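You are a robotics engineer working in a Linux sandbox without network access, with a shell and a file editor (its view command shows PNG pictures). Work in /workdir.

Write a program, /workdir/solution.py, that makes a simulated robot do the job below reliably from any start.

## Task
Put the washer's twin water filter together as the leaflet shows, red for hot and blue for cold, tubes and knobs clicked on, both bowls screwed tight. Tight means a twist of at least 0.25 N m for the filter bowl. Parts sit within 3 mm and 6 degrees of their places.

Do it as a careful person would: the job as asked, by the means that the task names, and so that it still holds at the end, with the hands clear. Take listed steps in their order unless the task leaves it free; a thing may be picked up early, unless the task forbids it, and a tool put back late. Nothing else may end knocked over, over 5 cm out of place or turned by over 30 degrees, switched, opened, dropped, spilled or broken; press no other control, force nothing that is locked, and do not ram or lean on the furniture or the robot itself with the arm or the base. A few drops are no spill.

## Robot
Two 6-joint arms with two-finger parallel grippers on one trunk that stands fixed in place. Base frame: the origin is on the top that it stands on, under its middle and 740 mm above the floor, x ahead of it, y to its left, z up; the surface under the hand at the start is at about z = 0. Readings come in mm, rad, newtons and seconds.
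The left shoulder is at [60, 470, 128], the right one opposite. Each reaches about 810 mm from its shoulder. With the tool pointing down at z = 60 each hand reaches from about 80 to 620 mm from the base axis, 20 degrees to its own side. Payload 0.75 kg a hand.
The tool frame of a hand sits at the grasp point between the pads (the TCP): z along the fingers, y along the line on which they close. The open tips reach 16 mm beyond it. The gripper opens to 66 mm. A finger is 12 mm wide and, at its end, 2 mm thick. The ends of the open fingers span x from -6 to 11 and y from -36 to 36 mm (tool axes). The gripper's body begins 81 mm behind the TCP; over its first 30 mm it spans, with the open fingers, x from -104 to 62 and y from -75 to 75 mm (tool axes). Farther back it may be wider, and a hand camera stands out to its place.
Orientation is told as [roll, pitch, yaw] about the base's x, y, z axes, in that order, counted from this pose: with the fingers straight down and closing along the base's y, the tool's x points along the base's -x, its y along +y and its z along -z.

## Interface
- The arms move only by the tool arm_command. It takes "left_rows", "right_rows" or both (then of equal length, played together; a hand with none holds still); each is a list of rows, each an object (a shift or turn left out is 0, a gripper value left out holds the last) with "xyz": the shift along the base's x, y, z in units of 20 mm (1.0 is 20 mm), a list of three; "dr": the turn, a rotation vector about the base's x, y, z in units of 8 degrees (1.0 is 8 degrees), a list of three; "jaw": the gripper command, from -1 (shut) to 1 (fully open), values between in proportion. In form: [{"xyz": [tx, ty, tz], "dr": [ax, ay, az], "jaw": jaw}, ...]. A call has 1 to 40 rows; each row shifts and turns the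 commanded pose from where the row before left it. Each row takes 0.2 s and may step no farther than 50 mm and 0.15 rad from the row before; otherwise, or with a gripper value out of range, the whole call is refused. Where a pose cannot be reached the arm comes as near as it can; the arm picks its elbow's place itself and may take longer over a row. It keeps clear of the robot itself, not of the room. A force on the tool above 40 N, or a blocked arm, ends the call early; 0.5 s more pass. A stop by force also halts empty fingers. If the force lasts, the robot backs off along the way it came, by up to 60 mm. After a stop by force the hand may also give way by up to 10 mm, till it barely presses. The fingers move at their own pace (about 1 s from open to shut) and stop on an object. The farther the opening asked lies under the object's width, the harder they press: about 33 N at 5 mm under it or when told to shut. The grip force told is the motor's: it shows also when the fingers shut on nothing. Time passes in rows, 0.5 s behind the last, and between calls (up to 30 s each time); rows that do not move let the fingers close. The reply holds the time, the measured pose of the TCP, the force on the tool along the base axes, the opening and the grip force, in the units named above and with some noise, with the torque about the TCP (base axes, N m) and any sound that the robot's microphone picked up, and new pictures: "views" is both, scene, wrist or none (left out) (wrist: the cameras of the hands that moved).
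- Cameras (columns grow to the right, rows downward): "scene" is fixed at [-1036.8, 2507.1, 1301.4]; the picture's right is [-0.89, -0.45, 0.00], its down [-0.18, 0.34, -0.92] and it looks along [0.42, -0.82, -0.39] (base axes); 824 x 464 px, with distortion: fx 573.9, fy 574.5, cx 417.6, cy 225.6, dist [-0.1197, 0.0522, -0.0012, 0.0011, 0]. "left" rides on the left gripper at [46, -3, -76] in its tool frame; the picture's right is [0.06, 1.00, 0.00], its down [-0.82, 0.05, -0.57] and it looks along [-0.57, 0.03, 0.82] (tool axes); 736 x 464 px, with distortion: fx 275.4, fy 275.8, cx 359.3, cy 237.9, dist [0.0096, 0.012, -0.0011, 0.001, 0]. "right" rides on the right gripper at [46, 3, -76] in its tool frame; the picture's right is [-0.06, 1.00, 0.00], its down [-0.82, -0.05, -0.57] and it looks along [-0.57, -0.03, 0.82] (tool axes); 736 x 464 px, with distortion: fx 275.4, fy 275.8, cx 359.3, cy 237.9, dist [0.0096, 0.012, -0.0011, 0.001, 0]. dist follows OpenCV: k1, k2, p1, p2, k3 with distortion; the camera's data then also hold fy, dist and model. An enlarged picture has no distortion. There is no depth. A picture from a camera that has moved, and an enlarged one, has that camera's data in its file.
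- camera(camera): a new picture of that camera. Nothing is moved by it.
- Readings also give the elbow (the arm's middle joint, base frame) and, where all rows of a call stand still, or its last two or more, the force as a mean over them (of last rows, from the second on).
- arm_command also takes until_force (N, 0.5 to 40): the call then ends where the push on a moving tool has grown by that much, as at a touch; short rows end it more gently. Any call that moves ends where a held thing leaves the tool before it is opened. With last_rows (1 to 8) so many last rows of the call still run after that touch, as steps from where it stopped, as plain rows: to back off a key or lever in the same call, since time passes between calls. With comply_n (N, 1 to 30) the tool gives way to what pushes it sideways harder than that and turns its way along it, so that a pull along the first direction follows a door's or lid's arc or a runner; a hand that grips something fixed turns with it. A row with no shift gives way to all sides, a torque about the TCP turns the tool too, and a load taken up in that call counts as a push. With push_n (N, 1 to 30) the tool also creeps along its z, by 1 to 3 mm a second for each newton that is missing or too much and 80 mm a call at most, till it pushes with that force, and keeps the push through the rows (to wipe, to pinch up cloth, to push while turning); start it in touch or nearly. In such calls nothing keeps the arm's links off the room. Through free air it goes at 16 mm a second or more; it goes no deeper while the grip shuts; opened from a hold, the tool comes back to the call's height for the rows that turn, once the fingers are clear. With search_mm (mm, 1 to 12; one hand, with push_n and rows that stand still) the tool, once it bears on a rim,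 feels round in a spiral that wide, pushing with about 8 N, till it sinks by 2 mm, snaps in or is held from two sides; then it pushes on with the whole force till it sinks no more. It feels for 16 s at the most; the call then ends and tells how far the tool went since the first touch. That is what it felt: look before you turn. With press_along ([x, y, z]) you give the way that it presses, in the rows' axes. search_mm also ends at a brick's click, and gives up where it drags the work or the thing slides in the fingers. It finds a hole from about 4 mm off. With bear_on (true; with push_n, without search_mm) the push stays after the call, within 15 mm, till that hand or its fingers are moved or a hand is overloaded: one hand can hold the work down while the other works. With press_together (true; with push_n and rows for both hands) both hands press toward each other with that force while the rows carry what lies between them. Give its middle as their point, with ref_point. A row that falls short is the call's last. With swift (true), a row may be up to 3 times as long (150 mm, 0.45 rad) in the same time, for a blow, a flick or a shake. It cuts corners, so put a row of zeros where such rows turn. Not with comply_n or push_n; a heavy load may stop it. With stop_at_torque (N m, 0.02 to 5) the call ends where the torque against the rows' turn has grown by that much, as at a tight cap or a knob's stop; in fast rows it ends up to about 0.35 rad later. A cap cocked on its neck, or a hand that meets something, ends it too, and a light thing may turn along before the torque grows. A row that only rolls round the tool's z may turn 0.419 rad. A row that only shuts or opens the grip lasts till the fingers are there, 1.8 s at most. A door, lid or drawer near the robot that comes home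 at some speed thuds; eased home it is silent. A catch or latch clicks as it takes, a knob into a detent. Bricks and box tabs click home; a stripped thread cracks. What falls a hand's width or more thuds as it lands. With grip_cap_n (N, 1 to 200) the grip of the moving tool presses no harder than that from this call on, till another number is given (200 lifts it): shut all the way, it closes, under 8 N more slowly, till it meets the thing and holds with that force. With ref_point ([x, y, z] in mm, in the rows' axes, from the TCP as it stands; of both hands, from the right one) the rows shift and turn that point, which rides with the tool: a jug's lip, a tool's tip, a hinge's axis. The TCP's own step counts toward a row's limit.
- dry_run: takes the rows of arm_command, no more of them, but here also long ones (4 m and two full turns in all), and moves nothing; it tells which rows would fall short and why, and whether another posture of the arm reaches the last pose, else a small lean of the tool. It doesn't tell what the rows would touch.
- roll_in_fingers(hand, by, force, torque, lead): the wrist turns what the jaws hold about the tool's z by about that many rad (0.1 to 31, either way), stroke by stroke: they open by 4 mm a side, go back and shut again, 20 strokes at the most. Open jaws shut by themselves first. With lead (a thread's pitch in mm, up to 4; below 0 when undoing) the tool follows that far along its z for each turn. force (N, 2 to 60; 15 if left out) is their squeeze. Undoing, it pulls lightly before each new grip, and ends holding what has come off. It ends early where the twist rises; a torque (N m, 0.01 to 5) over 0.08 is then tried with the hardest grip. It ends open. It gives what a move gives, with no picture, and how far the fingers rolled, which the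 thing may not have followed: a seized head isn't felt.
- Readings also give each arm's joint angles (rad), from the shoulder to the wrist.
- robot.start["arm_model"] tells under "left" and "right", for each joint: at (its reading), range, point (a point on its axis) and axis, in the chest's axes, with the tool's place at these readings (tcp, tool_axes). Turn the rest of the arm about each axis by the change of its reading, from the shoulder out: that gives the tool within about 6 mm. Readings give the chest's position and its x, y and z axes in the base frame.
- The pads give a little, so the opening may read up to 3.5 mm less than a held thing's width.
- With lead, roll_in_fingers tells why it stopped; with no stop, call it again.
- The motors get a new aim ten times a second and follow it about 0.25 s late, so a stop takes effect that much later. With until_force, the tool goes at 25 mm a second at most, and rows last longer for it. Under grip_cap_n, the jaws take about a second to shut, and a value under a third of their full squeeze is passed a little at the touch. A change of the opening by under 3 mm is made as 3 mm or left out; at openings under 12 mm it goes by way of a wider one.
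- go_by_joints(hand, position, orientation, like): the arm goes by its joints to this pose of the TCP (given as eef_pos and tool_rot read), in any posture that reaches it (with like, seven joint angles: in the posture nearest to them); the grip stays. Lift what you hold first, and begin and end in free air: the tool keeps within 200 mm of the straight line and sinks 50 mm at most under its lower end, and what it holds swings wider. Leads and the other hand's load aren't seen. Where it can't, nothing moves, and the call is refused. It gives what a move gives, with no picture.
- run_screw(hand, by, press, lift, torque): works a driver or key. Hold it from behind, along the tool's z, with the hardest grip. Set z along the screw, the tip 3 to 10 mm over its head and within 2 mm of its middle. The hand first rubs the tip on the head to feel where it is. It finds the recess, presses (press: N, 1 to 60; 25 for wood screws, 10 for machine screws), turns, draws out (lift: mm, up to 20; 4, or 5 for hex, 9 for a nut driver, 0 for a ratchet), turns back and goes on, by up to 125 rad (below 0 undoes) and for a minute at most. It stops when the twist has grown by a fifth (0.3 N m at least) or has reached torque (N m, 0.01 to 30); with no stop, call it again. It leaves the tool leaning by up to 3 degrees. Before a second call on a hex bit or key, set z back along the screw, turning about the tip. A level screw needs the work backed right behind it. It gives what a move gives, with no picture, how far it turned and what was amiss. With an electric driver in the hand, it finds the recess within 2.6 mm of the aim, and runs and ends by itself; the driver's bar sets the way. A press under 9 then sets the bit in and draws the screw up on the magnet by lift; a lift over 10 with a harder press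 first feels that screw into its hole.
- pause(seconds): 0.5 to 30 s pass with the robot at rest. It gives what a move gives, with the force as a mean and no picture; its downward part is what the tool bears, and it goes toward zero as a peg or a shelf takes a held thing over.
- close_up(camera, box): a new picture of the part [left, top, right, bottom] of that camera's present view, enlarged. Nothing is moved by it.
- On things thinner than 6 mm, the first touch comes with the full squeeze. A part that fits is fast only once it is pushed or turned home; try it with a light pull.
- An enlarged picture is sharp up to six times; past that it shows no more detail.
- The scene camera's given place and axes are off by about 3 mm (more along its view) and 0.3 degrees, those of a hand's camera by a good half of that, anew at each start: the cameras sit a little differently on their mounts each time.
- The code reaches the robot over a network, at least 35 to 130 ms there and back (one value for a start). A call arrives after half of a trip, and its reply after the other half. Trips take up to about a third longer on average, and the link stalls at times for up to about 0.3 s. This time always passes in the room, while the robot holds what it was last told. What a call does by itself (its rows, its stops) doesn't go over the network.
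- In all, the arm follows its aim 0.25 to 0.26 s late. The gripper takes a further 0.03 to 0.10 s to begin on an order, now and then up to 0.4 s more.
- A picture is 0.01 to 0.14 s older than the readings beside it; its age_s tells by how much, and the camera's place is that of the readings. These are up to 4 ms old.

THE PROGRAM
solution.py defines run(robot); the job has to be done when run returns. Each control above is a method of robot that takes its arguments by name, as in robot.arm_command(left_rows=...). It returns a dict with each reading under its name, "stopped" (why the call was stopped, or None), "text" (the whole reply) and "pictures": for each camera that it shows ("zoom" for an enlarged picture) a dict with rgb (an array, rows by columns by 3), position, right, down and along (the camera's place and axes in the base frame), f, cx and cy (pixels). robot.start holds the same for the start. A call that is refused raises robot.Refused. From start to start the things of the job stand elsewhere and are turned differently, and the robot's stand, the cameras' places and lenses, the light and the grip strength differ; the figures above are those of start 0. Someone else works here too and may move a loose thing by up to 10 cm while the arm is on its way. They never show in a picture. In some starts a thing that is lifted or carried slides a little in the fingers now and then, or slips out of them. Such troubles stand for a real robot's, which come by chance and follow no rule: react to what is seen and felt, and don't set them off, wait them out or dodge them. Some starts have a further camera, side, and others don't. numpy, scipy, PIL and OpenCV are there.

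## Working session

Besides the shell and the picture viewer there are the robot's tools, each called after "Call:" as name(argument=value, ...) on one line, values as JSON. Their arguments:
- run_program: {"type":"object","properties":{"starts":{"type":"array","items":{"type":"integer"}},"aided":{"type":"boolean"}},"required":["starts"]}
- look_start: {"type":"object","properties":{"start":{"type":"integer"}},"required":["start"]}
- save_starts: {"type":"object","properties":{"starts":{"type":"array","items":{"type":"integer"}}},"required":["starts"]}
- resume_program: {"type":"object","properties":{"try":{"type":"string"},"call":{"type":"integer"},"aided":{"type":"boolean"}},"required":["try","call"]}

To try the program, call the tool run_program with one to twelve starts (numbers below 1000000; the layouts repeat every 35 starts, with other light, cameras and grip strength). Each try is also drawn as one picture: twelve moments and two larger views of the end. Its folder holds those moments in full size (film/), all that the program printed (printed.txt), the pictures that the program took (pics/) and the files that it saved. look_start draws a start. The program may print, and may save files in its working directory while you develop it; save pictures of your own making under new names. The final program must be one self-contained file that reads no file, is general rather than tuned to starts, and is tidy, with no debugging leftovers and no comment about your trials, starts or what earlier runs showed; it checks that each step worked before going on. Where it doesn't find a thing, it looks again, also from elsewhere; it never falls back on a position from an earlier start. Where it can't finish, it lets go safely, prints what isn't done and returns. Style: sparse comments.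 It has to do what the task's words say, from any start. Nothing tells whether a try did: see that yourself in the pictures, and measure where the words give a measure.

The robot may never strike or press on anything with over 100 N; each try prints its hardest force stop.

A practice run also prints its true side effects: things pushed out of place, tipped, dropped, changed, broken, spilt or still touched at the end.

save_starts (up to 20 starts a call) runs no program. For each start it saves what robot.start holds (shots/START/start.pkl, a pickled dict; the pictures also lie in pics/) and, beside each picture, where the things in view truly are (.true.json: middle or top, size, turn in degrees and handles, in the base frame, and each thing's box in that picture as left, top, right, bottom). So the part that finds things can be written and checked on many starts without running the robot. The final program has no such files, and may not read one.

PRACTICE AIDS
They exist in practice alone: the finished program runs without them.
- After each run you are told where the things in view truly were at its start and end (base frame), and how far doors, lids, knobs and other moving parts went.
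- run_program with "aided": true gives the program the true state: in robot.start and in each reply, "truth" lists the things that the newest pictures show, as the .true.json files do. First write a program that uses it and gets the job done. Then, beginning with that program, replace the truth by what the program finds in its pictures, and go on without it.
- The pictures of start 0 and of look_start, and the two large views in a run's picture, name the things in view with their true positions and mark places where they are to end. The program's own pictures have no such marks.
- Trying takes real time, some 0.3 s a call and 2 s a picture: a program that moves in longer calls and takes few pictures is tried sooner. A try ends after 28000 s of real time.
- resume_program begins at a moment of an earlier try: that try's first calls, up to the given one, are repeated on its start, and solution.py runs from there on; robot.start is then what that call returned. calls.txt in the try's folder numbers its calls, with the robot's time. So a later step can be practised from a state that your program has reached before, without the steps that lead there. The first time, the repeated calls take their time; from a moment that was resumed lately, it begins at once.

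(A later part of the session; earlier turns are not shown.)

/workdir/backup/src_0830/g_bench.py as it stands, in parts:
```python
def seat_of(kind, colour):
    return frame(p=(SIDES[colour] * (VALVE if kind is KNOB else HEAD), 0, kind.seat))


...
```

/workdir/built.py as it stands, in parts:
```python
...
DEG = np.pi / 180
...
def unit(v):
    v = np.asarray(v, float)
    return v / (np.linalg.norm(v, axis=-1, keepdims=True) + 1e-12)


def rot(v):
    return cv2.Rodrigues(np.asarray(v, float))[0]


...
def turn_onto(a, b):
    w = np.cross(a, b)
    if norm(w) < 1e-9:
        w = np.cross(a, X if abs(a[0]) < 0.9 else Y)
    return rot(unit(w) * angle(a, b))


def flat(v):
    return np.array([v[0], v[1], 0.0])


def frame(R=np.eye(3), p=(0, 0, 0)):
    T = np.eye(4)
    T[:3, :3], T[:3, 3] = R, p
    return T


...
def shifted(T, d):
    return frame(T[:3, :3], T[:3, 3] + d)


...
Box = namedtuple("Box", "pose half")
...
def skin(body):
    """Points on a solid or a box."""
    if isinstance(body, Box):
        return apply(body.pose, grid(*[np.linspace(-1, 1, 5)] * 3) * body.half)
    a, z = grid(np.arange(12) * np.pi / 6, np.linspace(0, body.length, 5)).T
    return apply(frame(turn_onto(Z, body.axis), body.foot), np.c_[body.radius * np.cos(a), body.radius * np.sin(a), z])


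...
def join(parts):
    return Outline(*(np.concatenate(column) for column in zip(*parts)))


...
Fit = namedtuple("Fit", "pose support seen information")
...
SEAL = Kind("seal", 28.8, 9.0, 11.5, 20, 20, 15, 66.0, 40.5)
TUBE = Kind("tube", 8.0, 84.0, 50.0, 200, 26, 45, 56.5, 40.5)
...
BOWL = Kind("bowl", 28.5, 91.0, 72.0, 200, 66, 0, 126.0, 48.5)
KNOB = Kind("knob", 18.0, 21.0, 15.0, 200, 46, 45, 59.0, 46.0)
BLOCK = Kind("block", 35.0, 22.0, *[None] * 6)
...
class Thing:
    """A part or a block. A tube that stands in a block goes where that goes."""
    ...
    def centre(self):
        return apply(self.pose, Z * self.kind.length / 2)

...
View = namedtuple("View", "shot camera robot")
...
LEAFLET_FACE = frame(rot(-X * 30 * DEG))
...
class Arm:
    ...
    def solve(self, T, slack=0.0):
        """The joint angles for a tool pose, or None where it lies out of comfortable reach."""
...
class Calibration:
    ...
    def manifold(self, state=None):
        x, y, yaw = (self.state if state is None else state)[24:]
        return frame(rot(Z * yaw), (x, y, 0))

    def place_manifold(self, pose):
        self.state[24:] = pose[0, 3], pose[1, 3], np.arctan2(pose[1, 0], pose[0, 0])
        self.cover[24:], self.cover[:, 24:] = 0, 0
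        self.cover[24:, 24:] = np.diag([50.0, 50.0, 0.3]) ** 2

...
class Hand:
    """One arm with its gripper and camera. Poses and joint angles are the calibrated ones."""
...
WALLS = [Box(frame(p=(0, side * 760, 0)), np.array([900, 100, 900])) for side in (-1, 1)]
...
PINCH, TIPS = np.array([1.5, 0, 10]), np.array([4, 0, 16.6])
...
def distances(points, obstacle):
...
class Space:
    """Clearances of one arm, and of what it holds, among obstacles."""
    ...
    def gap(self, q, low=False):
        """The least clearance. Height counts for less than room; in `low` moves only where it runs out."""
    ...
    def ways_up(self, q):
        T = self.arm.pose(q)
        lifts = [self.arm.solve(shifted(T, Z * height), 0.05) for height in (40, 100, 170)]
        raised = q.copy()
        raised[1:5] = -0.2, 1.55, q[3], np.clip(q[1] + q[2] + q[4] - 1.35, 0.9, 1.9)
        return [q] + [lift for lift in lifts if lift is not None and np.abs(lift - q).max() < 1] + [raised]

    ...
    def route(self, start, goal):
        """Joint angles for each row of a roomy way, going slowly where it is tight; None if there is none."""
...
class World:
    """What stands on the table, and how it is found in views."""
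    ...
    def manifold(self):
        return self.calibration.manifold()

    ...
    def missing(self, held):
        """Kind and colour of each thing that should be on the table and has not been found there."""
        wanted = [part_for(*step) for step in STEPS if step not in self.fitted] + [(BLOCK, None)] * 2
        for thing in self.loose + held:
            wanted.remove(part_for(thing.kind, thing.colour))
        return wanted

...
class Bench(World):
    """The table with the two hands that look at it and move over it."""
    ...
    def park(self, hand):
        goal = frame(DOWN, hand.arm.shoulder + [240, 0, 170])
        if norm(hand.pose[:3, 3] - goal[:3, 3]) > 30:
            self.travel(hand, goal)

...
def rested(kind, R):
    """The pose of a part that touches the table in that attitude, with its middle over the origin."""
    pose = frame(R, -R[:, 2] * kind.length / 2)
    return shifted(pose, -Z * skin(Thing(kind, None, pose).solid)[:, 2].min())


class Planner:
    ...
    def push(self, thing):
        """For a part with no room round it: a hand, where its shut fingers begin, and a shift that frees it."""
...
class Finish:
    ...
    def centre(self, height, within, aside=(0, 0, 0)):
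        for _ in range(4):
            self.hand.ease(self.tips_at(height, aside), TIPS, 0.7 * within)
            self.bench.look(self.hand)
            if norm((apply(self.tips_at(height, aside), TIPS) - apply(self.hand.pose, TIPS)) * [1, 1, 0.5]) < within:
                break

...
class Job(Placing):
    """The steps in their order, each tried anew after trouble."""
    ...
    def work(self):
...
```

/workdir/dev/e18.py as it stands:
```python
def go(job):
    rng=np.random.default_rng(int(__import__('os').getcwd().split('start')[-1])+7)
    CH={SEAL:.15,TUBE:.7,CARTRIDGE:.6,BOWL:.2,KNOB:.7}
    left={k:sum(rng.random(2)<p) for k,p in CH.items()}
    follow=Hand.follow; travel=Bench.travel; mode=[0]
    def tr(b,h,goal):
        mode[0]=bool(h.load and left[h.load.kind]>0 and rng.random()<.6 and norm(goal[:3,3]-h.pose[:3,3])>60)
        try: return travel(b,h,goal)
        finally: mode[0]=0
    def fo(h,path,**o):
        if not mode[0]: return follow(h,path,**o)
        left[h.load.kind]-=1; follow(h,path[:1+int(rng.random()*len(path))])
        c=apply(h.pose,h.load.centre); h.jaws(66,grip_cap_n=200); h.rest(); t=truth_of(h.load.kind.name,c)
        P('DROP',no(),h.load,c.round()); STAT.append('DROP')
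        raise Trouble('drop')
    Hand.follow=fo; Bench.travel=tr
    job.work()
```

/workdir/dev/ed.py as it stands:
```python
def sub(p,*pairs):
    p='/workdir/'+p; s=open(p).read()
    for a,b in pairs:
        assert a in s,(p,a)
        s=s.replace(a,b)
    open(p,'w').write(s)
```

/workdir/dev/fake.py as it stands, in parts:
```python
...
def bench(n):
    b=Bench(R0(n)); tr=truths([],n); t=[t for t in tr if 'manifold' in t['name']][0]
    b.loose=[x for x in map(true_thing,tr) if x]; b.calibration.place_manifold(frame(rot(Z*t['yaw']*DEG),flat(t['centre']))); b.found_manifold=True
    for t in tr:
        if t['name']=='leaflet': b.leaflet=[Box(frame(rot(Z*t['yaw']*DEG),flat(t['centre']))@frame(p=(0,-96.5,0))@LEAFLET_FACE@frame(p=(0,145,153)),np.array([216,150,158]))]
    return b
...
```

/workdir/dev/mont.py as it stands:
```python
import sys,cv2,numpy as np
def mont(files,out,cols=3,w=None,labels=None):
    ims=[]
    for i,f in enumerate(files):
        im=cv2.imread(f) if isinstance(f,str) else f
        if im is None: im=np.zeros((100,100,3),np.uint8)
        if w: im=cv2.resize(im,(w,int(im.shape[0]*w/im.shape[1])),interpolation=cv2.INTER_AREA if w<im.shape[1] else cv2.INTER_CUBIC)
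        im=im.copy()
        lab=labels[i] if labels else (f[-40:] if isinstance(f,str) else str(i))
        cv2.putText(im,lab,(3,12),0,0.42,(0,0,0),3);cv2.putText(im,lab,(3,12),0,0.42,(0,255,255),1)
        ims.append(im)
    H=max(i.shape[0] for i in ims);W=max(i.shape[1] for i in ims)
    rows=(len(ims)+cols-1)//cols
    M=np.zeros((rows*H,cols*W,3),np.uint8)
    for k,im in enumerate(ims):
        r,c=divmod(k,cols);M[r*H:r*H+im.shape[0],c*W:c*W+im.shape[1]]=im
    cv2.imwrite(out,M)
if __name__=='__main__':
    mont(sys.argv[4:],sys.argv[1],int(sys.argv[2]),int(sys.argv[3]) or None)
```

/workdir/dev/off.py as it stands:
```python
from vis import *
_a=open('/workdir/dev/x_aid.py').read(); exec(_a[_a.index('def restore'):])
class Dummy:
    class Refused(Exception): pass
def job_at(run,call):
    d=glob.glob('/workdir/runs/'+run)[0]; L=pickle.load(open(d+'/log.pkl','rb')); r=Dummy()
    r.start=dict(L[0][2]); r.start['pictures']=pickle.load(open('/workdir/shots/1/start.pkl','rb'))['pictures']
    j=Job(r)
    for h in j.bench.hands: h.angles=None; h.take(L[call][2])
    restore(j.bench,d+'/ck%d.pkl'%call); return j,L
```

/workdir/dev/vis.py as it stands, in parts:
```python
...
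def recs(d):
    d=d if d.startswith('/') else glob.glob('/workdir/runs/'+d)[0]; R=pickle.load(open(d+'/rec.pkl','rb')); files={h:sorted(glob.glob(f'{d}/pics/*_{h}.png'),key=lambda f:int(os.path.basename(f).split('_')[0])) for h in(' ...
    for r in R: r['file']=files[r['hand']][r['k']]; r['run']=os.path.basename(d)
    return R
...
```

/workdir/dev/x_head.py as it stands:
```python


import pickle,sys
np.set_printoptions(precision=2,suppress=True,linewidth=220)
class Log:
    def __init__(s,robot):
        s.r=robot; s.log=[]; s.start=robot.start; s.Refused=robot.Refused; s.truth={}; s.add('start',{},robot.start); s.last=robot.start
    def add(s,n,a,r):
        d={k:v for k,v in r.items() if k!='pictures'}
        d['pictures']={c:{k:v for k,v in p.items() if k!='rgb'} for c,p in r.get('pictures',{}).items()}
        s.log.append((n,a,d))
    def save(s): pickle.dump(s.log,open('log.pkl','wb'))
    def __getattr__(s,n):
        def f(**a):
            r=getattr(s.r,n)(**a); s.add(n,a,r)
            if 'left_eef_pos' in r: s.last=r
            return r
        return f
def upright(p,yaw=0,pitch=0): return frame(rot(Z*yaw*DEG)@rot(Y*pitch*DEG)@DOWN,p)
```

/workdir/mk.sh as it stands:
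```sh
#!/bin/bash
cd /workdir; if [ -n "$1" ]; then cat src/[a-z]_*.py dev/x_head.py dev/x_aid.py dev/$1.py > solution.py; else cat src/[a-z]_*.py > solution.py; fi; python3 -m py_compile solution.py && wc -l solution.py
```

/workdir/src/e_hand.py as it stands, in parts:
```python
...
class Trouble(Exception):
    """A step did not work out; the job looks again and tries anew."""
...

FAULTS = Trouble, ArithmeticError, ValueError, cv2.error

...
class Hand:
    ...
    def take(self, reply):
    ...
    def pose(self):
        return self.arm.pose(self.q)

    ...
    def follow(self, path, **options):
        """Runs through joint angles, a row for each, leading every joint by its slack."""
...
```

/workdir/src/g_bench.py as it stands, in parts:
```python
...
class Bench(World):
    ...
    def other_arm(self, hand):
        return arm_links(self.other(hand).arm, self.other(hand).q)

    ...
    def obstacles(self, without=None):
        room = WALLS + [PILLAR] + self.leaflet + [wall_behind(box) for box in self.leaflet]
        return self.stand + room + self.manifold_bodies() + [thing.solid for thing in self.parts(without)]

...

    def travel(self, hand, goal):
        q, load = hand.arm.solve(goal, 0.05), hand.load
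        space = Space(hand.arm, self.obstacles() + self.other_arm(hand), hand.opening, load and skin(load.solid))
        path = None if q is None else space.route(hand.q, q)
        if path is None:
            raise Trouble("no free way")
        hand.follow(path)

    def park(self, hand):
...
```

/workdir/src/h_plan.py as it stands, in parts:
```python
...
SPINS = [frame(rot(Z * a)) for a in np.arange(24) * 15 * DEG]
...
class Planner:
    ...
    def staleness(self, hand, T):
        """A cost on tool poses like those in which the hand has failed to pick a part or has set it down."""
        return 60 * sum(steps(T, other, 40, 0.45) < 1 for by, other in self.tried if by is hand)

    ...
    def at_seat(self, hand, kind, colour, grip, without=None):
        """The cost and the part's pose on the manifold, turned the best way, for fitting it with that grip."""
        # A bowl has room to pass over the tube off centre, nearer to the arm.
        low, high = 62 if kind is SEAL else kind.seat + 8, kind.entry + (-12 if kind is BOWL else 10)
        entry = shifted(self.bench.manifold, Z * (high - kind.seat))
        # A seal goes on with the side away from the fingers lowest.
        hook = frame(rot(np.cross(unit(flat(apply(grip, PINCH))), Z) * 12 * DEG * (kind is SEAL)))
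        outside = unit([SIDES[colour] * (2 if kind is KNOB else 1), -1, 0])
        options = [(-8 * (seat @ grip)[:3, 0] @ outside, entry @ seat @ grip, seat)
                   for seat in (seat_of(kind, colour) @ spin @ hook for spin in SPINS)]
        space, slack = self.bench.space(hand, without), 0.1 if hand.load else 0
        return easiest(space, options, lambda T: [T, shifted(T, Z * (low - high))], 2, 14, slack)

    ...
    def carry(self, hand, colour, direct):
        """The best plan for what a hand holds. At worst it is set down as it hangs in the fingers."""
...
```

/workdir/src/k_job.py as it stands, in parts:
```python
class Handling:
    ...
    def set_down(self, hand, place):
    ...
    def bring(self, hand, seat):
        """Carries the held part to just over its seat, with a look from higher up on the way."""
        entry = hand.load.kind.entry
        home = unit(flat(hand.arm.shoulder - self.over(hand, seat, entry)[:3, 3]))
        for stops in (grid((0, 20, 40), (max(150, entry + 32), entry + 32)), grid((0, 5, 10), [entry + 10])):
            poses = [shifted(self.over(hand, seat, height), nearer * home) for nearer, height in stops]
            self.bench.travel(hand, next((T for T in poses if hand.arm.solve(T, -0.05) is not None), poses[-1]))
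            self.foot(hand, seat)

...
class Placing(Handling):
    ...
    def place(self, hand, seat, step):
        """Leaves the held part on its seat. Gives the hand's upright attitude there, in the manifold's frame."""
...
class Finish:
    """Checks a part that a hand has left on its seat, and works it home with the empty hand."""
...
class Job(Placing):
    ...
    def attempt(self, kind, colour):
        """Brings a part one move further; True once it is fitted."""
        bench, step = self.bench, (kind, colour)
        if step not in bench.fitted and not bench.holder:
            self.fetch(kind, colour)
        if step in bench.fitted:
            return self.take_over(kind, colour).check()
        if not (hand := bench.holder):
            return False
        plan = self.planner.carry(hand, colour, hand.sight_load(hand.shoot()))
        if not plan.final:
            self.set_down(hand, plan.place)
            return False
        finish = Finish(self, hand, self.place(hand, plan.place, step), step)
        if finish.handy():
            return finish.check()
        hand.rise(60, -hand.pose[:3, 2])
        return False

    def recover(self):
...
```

```bash
cd /workdir/dev && ./r <<'E'
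from ed import sub
sub('src/e_hand.py',
('''FAULTS = ''','''class Barred(Trouble):
    """There is no free way to a pose."""


FAULTS = '''))
sub('src/g_bench.py',
('''    def travel(self, hand, goal):
        q, load = hand.arm.solve(goal, 0.05), hand.load
        space = Space(hand.arm, self.obstacles() + self.other_arm(hand), hand.opening, load and skin(load.solid))
        path = None if q is None else space.route(hand.q, q)
        if path is None:
            raise Trouble("no free way")
        hand.follow(path)
''','''    def travel(self, hand, *goals):
        """Goes to the first of these poses to which there is a free way."""
        load = hand.load and skin(hand.load.solid)
        space = Space(hand.arm, self.obstacles() + self.other_arm(hand), hand.opening, load)
        for q in [hand.arm.solve(goal, 0.05) for goal in goals]:
            if q is not None and (path := space.route(hand.q, q)):
                return hand.follow(path)
        raise Barred("no free way")
'''))
sub('src/h_plan.py',
('''"""A cost on tool poses like those in which the hand has failed to pick a part or has set it down."""''',
 '''"""A cost on tool poses like those in which the hand has failed or has set the part down."""'''),
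('''        options = [(-8 * (seat @ grip)[:3, 0] @ outside, entry @ seat @ grip, seat)
                   for seat in (seat_of(kind, colour) @ spin @ hook for spin in SPINS)]
''','''        options = [(self.staleness(hand, self.bench.manifold @ seat @ grip) - 8 * (seat @ grip)[:3, 0] @ outside,
                    entry @ seat @ grip, seat) for seat in (seat_of(kind, colour) @ spin @ hook for spin in SPINS)]
'''))
sub('src/k_job.py',
('''            self.bench.travel(hand, next((T for T in poses if hand.arm.solve(T, -0.05) is not None), poses[-1]))
''','''            self.bench.travel(hand, *sorted(poses, key=lambda T: hand.arm.solve(T, -0.05) is None))
'''),
('''        if not plan.final:
            self.set_down(hand, plan.place)
            return False
        finish = Finish(self, hand, self.place(hand, plan.place, step), step)
''','''        try:
            if not plan.final:
                self.set_down(hand, plan.place)
                return False
            finish = Finish(self, hand, self.place(hand, plan.place, step), step)
        except Barred:
            self.planner.tried.append((hand, (bench.manifold if plan.final else frame()) @ plan.place @ plan.grip))
            raise
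'''))
E
sed -i 's/def tr(b,h,goal):/def tr(b,h,goal,*more):/; s/try: return travel(b,h,goal)/try: return travel(b,h,goal,*more)/' e18.py
./r <<'E'
from off import *
j,L=job_at('047_start433',400); b=j.bench; h=b.hands[1]; h.take(L[412][2])
R=[r for r in recs('047_start433') if r['call']==412][0]
th=[t for t in b.loose if t.kind is BOWL][0]; b.loose.remove(th); th.pose=R['load'][2]; h.load=th
for x in b.hands: x.take(L[412][2])
plan=j.planner.carry(h,'blue',True); print(h.name,plan.cost,plan.final,plan.place[:3,3],h.pose[:3,3],h.q)
sp=Space(h.arm,b.obstacles()+b.other_arm(h),h.opening,skin(h.load.solid))
q=h.arm.solve(shifted(plan.place@plan.grip,45*Z),.05)
for x in sp.ways_up(h.q)+sp.ways_up(q):
    g=[Space(h.arm,[o],h.opening,skin(h.load.solid)).gap(x) for o in sp.obstacles]; k=np.argmin(g); print(x,h.arm.pose(x)[:3,3],'%.1f'%g[k],sp.obstacles[k][0])
print(sp.route(h.q,q) is not None)
E
```

```text
right 59.13407496009563 False [  80. -140.    0.] [ 31.66 152.11  78.4 ] [ 1.46  0.87  0.8   0.54  1.23 -0.72]
[ 1.46  0.87  0.8   0.54  1.23 -0.72] [ 31.66 152.11  78.4 ] 23.4 [0. 0. 0.]
[ 1.46  0.86  0.69  0.52  1.34 -0.65] [ 31.66 152.11 118.4 ] 31.4 [0. 0. 0.]
[ 1.46 -0.2   1.55  0.54  1.56 -0.72] [  -5.45 -128.96  332.96] 42.7 [[   1.    0.    0. -100.]
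 [   0.    1.    0. -700.]
 [   0.    0.    1.    0.]
 [   0.    0.    0.    1.]]
[ 2.06 -0.11  2.51 -1.39  1.   -0.88] [  73.88 -146.12  111.88] 24.0 [0. 0. 0.]
[ 2.06 -0.23  2.45 -1.28  1.04 -1.08] [  73.88 -146.12  151.88] 32.0 [0. 0. 0.]
[ 2.06 -0.35  2.33 -1.16  1.13 -1.34] [  73.88 -146.12  211.88] 11.5 [[   1.    0.    0. -100.]
 [   0.    1.    0. -700.]
 [   0.    0.    1.    0.]
 [   0.    0.    0.    1.]]
[ 2.06 -0.42  2.14 -1.07  1.24 -1.59] [  73.88 -146.12  281.88] -5.7 [[   1.    0.    0. -100.]
 [   0.    1.    0. -700.]
 [   0.    0.    1.    0.]
 [   0.    0.    0.    1.]]
[ 2.06 -0.2   1.55 -1.39  1.9  -0.88] [ 111.94 -174.29  451.63] 49.4 [[   1.    0.    0. -100.]
 [   0.    1.    0. -700.]
 [   0.    0.    1.    0.]
 [   0.    0.    0.    1.]]
False
```

```bash
cd /workdir/dev && cat > kin.py <<'E'
from vis import *
import vis,fake,time,traceback
G=vis.__dict__
class FS:
    def lock(s,o,poses,*a,**k): return Fit(poses[0],1.,100,np.zeros((6,6)))
G['lacks_collar']=lambda *a:False; G['rubber_share']=lambda *a:1
ST=[]; B=[None]; RNG=[None]; WORST=[None]; CTX=['']
def follow(h,path,**o):
    b=B[0]; room=[x for x in b.obstacles() if not any(x is y for y in ())]
    n=len(b.stand)+len(WALLS)+1+2*len(b.leaflet); sp=Space(h.arm,room[:n]+b.other_arm(h),h.opening,h.load and skin(h.load.solid))
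    who=sys._getframe(1).f_code.co_name
    if who!='travel':
        for q in path[::2]+path[-1:]:
            g=sp.gap(q,True)
            if g<WORST[0][0] and g!=-1: WORST[0]=(round(float(g),1),'/'.join(sys._getframe(k).f_code.co_name for k in(3,2)),CTX[0])
    h.angles=np.array(path[-1]); return {'stopped':None}
Hand.follow=follow
def jaws(h,o,**k): h.opening=55 if o==0 and k.get('grip_cap_n')==22 else o; return {'stopped':None}
Hand.jaws=jaws; Hand.rest=lambda h:None; Hand.shoot=lambda h:FS()
def holds(h): h.opening=4 if h.load.kind is SEAL else 2*h.load.kind.radius-2; return True
Hand.holds=holds
def sight_load(h,s,again=False):
    if not again and not getattr(h.load,'jig',0): h.load.jig=1; h.load.pose=frame(rot(RNG[0].normal(0,1,3)*[.5,1.5,0]*DEG),PINCH+RNG[0].normal(0,1,3)*[1,.3,1.5])@frame(p=-PINCH)@h.load.pose
    return True
Hand.sight_load=sight_load
def press(h,f,rows,**o):
    if h.load:
        p=h.pose@h.load.pose; low=skin(Thing(h.load.kind,None,p).solid)[:,2].min()
        d=low if sys._getframe(1).f_code.co_name=='set_down' else p[2,3]-h.load.kind.seat-12*(h.load.kind is BOWL)
        q=h.arm.solve(shifted(h.pose,-d*Z),.3)
        if q is not None: h.angles=q
        h.clicked=True
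Hand.press=press
def roll(h,by,pace,**o):
    h.angles=h.angles+np.r_[np.zeros(5),by]; h.turned=getattr(h,'turned',0)+max(by,0)*('stop_at_torque' in o)
    if abs(h.angles[5])>3.1: ST.append('ROLL%.2f'%h.angles[5])
    stop=h.turned>18; h.turned*=not stop
    if 'stop_at_torque' in o and by<.8 and not h.load: ST.append('short%.1f'%by)
    return {'stopped':stop}
Hand.roll=roll; Finish.tighten=lambda s:True
Bench.look=lambda b,h:(View(FS(),h.camera,[]),True); World.update=lambda *a:None; World.hiding=lambda *a:[]
def sight(b,v,t):
    if sys._getframe(1).f_code.co_name=='set_down':
        t.jig=0; ax=t.axis; goal=Z if ax[2]>.7 else -Z if ax[2]<-.7 else unit(flat(ax)); t.pose=shifted(rested(t.kind,turn_onto(ax,goal)@t.pose[:3,:3]),flat(t.centre))
    return True
World.sight=sight
def wrap(cls,name,f):
    g=getattr(cls,name); setattr(cls,name,lambda s,*a:f(g,s,*a))
def att(g,s,k,c):
    ST.append(k.name[0]); CTX[0]=k.name+' '+c
    try: return g(s,k,c)
    except Exception as e: ST.append('!%s@%s'%(e,'/'.join(f.name for f in traceback.extract_tb(e.__traceback__)[2:5]))); raise
wrap(Job,'attempt',att)
def pushc(g,s,t):
    ST.append('+push'); p=s.planner.push(t); g(s,t); t.pose=shifted(t.pose,p[2]*.85); s.bench.loose.append(t)
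wrap(Handling,'push_clear',pushc)
def free(b,t,m): 
    P=skin(t.solid); return min(distances(P,o).min() for o in b.obstacles(t))>m and -100<t.centre[0]
def make(seed,wild):
    rng=RNG[0]=np.random.default_rng(seed); n=seed%35; j=Job(fake.R0(n)); b=B[0]=j.bench; f=fake.bench(n)
    b.loose,b.leaflet,b.found_manifold=f.loose,f.leaflet,True
    b.leaflet=b.leaflet or [Box(frame(rot(-Z*np.pi/2),(535,0,0))@LEAFLET_FACE@frame(p=(0,145,153)),np.array([216,150,158]))]
    b.calibration.place_manifold(f.manifold@frame(rot(Z*rng.normal(0,.015)),flat(rng.normal(0,3,3))))
    for k,c in b.missing([]):
        if k is BLOCK: continue
        t=Thing(k,c,frame()); b.loose.append(t)
        while True:
            t.pose=shifted(rested(k,rot(Z*rng.uniform(0,7))@rot(Y*np.pi/2*(k is BOWL))),[rng.uniform(50,500),rng.uniform(-450,450),0])
            if free(b,t,40): break
    for t in b.loose:
        if t.kind is BLOCK: continue
        u=rng.random(); old=t.pose; c=t.centre
        if u<.25*wild and t.kind is not TUBE: new=lambda:shifted(old,rot(Z*rng.uniform(0,7))@X*rng.uniform(50,100)); m=15
        elif u>1-.15*wild:
            tilt=0 if t.kind is SEAL else rng.choice([0,180,90]) if t.kind is KNOB else 90; m=1; t.fallen=True
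            new=lambda:shifted(rested(t.kind,rot(Z*rng.uniform(0,7))@rot(Y*tilt*DEG)),flat(c+rng.random()*(b.manifold[:3,3]-c)+rng.normal(0,50,3)))
        else: continue
        for _ in range(50):
            t.pose=new()
            if free(b,t,m): break
        else: t.pose=old
    for h in b.hands: h.calibration=b.calibration
    j.prepare=lambda:[b.park(h) for h in b.hands]
    return j
if __name__=='__main__':
    wild=float(sys.argv[1])
    for seed in map(int,sys.argv[2:]):
        ST.clear(); WORST[0]=(99,); t0=time.time(); j=make(seed,wild)
        try: j.work()
        except Exception: print(traceback.format_exc()[-600:])
        print(seed,seed%35,'OK' if len(j.bench.fitted)==10 else 'FAIL',' '.join(ST)[:330],WORST[0] if WORST[0][0]<2 else '','%.0fs'%(time.time()-t0),flush=True)
E
export OMP_NUM_THREADS=1; (timeout 500 python3 kin.py 1 28 63 > /tmp/k0.txt 2>&1 & timeout 500 python3 kin.py 1 13 18 > /tmp/k1.txt 2>&1; wait); cat /tmp/k0.txt /tmp/k1.txt
```

```text
28 28 OK s s t t c c c b b b b b b k k k k  74s
63 28 OK s s t t t t c c c c b b b b k k  58s
13 13 OK s s t t c c b b b b b k k k k k  79s
18 18 OK s s s t t c c c b b b b k k k  46s
```

```bash
cd /workdir/dev && export OMP_NUM_THREADS=1; (python3 kin.py 1 $(seq 100 2 204) > /tmp/k0.txt 2>&1 & python3 kin.py 1 $(seq 101 2 204) > /tmp/k1.txt 2>&1; wait); cat /tmp/k0.txt /tmp/k1.txt | grep -c OK
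```

```text
Still running in the background as job /tmp/bash_jobs.1000/ae09c53b7f86 (pid 14134).
```

```bash
sleep 560; cat /tmp/k0.txt /tmp/k1.txt | wc -l; cat /tmp/k0.txt /tmp/k1.txt | grep -E '!|FAIL|\(|short|ROLL|push|Stopped' | cut -c1-400
```

```text
73
138 33 OK s s s s t t c c b b b b b k !no free way@place/bring/travel k !no free way@place/bring/travel k !no free way@place/bring/travel k !no free way@place/bring/travel k k k k  71s
140 0 OK s s s t t t c c c b b b b b k k k (-8.8, 'rise/slide', 'seal red') 65s
105 0 OK s s s s s t t c c c b b b b k k k (-8.8, 'rise/slide', 'seal red') 47s
139 34 OK s s t t c c c c b b b b k k +push k k k k  97s
153 13 OK s s t t c c b b b !no free way@set_down/travel b b k k  31s
```

```bash
sleep 500; cat /tmp/k0.txt /tmp/k1.txt | wc -l; cat /tmp/k0.txt /tmp/k1.txt | grep -E '!|FAIL|\(|short|ROLL|push|Stopped' | cut -c1-400
```

```text
90
138 33 OK s s s s t t c c b b b b b k !no free way@place/bring/travel k !no free way@place/bring/travel k !no free way@place/bring/travel k !no free way@place/bring/travel k k k k  71s
140 0 OK s s s t t t c c c b b b b b k k k (-8.8, 'rise/slide', 'seal red') 65s
188 13 OK s s s t t c c b b b !no free way@set_down/travel b b k k k k k  66s
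105 0 OK s s s s s t t c c c b b b b k k k (-8.8, 'rise/slide', 'seal red') 47s
139 34 OK s s t t c c c c b b b b k k +push k k k k  97s
153 13 OK s s t t c c b b b !no free way@set_down/travel b b k k  31s
```

```bash
cd /workdir/dev; cat > /tmp/k2.py <<'E'
import kin
from kin import *
def name(o): return '%s%s'%(type(o).__name__,(o.foot if isinstance(o,Solid) else o.pose[:3,3]).round())
def worst(sp,q):
    g=[]
    for o in sp.obstacles:
        s=Space(sp.arm,[o],66); s.cloud=sp.cloud; g.append(s.gap(q))
    k=np.argmin(g); return '%.0f %s'%(g[k],name(sp.obstacles[k]))
tr=Bench.travel
def travel(b,h,*goals):
    try: return tr(b,h,*goals)
    except Barred:
        sp=Space(h.arm,b.obstacles()+b.other_arm(h),h.opening,h.load and skin(h.load.solid)); print('BARRED',h.name,h.load,'from',h.pose[:3,3].round(),h.q,worst(sp,h.q))
        for T in goals:
            q=h.arm.solve(T,.05); print('   ',T[:3,3].round(),T[:3,2],q,q is not None and worst(sp,q),q is not None and [round(sp.gap(x)) for x in sp.ways_up(q)])
        raise
Bench.travel=travel
fo=Hand.follow
def follow(h,path,**o):
    w=WORST[0][0]; a=h.pose[:3,3]
    if sys._getframe(1).f_code.co_name=='travel': h.angles=path[-1]; return
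    r=fo(h,path,**o)
    if WORST[0][0]<min(w,2):
        b=B[0]; sp=Space(h.arm,b.obstacles()+b.other_arm(h),h.opening,h.load and skin(h.load.solid)); print('NEAR',h.name,a.round(),h.pose[:3,3].round(),h.q,[worst(sp,q) for q in path],[sys._getframe(k).f_code.co_name for k in range(1,5)]); 
        if 'stop' in sys.argv: sys.exit()
    return r
Hand.follow=follow
WORST[0]=(99,); j=make(int(sys.argv[1]),float(sys.argv[2])); j.work()
E
export OMP_NUM_THREADS=1 PYTHONPATH=/workdir/dev; python3 /tmp/k2.py 140 1 stop 2>&1 | cut -c1-400;  python3 /tmp/k2.py 138 1 2>&1 | cut -c1-250
```

```text
Traceback (most recent call last):
  File "/tmp/k2.py", line 1, in <module>
    import kin
  File "/workdir/dev/kin.py", line 1, in <module>
    from vis import *
  File "/workdir/dev/vis.py", line 3, in <module>
    from mont import mont
  File "/workdir/dev/mont.py", line 1, in <module>
    import sys,cv2,numpy as np
ModuleNotFoundError: No module named 'cv2'
Traceback (most recent call last):
  File "/tmp/k2.py", line 1, in <module>
    import kin
  File "/workdir/dev/kin.py", line 1, in <module>
    from vis import *
  File "/workdir/dev/vis.py", line 3, in <module>
    from mont import mont
  File "/workdir/dev/mont.py", line 1, in <module>
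    import sys,cv2,numpy as np
ModuleNotFoundError: No module named 'cv2'
```

```bash
cd /workdir/dev; cp /tmp/k2.py k2.py; export OMP_NUM_THREADS=1; python3 k2.py 140 1 stop 2>&1 | cut -c1-400;  python3 k2.py 138 1 2>&1 | cut -c1-250
```

```text
NEAR left [193. 491.  18.] [193. 491.  63.] [ 0.17 -0.17  2.46 -0.    1.38 -0.01] ['-9 Solid[ 60. 470.   0.]', '0 Solid[ 60. 470.   0.]', '12 Solid[ 60. 470.   0.]', '13 Solid[ 60. 470.   0.]'] ['slide', 'rise', 'pick', 'fetch']
BARRED left red knob from [272. -21. 175.] [-1.17  0.71  0.66  0.02  1.77 -2.73] 10 Solid[271.   8.  48.]
    [284. -48.  94.] [ 0.02  0.01 -1.  ] [-1.17  0.86  0.66  0.02  1.63 -2.73] 1 Solid[271.   8.  48.] [1, 70]
    [288. -58.  94.] [ 0.02  0.01 -1.  ] None False False
    [286. -53.  94.] [ 0.02  0.01 -1.  ] [-1.17  0.9   0.59  0.02  1.66 -2.73] 5 Solid[271.   8.  48.] [5, 70]
BARRED left red knob from [274. -24. 175.] [-1.15  0.71  0.66 -0.02  1.75 -0.1 ] 11 Solid[271.   8.  48.]
    [286. -52.  94.] [-0.01 -0.02 -1.  ] [-1.16  0.86  0.67 -0.02  1.6  -0.1 ] 6 Solid[271.   8.  48.] [6, 70]
    [290. -61.  94.] [-0.01 -0.02 -1.  ] [-1.16  0.94  0.51 -0.02  1.68 -0.1 ] 16 Solid[271.   8.  48.] [16, 70]
    [288. -56.  94.] [-0.01 -0.02 -1.  ] [-1.16  0.89  0.6  -0.02  1.63 -0.1 ] 11 Solid[271.   8.  48.] [11, 70]
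BARRED left red knob from [272. -21. 175.] [-1.17  0.71  0.66  0.02  1.77 -2.73] 10 Solid[271.   8.  48.]
    [284. -48.  94.] [ 0.02  0.01 -1.  ] [-1.17  0.86  0.66  0.02  1.63 -2.73] 1 Solid[271.   8.  48.] [1, 70]
    [288. -58.  94.] [ 0.02  0.01 -1.  ] None False False
    [286. -53.  94.] [ 0.02  0.01 -1.  ] [-1.17  0.9   0.59  0.02  1.66 -2.73] 5 Solid[271.   8.  48.] [5, 70]
BARRED left red knob from [274. -24. 175.] [-1.15  0.71  0.66 -0.02  1.75 -0.1 ] 11 Solid[271.   8.  48.]
    [286. -52.  94.] [-0.01 -0.02 -1.  ] [-1.16  0.86  0.67 -0.02  1.6  -0.1 ] 6 Solid[271.   8.  48.] [6, 70]
    [290. -61.  94.] [-0.01 -0.02 -1.  ] [-1.16  0.94  0.51 -0.02  1.68 -0.1 ] 16 Solid[271.   8.  48.] [16, 70]
    [288. -56.  94.] [-0.01 -0.02 -1.  ] [-1.16  0.89  0.6  -0.02  1.63 -0.1 ] 11 Solid[271.   8.  48.] [11, 70]
```

```bash
cat /tmp/k0.txt /tmp/k1.txt | wc -l; cat /tmp/k0.txt /tmp/k1.txt | grep -E '!|FAIL|\(|short|ROLL|push|Stopped' | cut -c1-400 | grep -v -E '^(138|140|188|105|139|153) '; cd /workdir/dev; export OMP_NUM_THREADS=1; (python3 kin.py 2.4 $(seq 300 2 370) > /tmp/k0.txt 2>&1 & python3 kin.py 2.4 $(seq 301 2 370) > /tmp/k1.txt 2>&1; wait); cat /tmp/k0.txt /tmp/k1.txt | grep -c OK
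```

```text
105
Still running in the background as job /tmp/bash_jobs.1000/4435242d21a7 (pid 14538).
```

```bash
sleep 420; cat /tmp/k0.txt /tmp/k1.txt | wc -l; cat /tmp/k0.txt /tmp/k1.txt | grep -E '!|FAIL|\(|short|ROLL|push|Stopped' | cut -c1-400
```

```text
65
329 14 OK s s s t t t t +push t t t t t c c b b b b k k  89s
```

```bash
pgrep -fa kin.py; cat /tmp/k0.txt /tmp/k1.txt | wc -l; cat /tmp/k0.txt /tmp/k1.txt | grep -c OK; cat /tmp/k0.txt /tmp/k1.txt | grep -E '!|FAIL|\(|short|ROLL|push|Stopped' | cut -c1-400; cd /workdir; diff -r src backup/src_047 | head -80; awk 'length>120' src/*.py
```

```text
71
71
370 20 OK s s t t +push t t c c c b b b b b k +push k k k k k k  98s
329 14 OK s s s t t t t +push t t t t t c c b b b b k k  89s
diff -r src/e_hand.py backup/src_047/e_hand.py
14,17d13
< class Barred(Trouble):
<     """There is no free way to a pose."""
< 
< 
diff -r src/g_bench.py backup/src_047/g_bench.py
49,56c49,55
<     def travel(self, hand, *goals):
<         """Goes to the first of these poses to which there is a free way."""
<         load = hand.load and skin(hand.load.solid)
<         space = Space(hand.arm, self.obstacles() + self.other_arm(hand), hand.opening, load)
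<         for q in [hand.arm.solve(goal, 0.05) for goal in goals]:
<             if q is not None and (path := space.route(hand.q, q)):
<                 return hand.follow(path)
<         raise Barred("no free way")
---
>     def travel(self, hand, goal):
>         q, load = hand.arm.solve(goal, 0.05), hand.load
>         space = Space(hand.arm, self.obstacles() + self.other_arm(hand), hand.opening, load and skin(load.solid))
>         path = None if q is None else space.route(hand.q, q)
>         if path is None:
>             raise Trouble("no free way")
>         hand.follow(path)
diff -r src/h_plan.py backup/src_047/h_plan.py
54c54
<         """A cost on tool poses like those in which the hand has failed or has set the part down."""
---
>         """A cost on tool poses like those in which the hand has failed to pick a part or has set it down."""
93,94c93,94
<         options = [(self.staleness(hand, self.bench.manifold @ seat @ grip) - 8 * (seat @ grip)[:3, 0] @ outside,
<                     entry @ seat @ grip, seat) for seat in (seat_of(kind, colour) @ spin @ hook for spin in SPINS)]
---
>         options = [(-8 * (seat @ grip)[:3, 0] @ outside, entry @ seat @ grip, seat)
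>                    for seat in (seat_of(kind, colour) @ spin @ hook for spin in SPINS)]
diff -r src/k_job.py backup/src_047/k_job.py
136c136
<             self.bench.travel(hand, *sorted(poses, key=lambda T: hand.arm.solve(T, -0.05) is None))
---
>             self.bench.travel(hand, next((T for T in poses if hand.arm.solve(T, -0.05) is not None), poses[-1]))
476,483c476,479
<         try:
<             if not plan.final:
<                 self.set_down(hand, plan.place)
<                 return False
<             finish = Finish(self, hand, self.place(hand, plan.place, step), step)
<         except Barred:
<             self.planner.tried.append((hand, (bench.manifold if plan.final else frame()) @ plan.place @ plan.grip))
<             raise
---
>         if not plan.final:
>             self.set_down(hand, plan.place)
>             return False
>         finish = Finish(self, hand, self.place(hand, plan.place, step), step)
```

```bash
cd /workdir && cp -r src backup/src_048 && ./mk.sh all
```

```text
2338 solution.py
```

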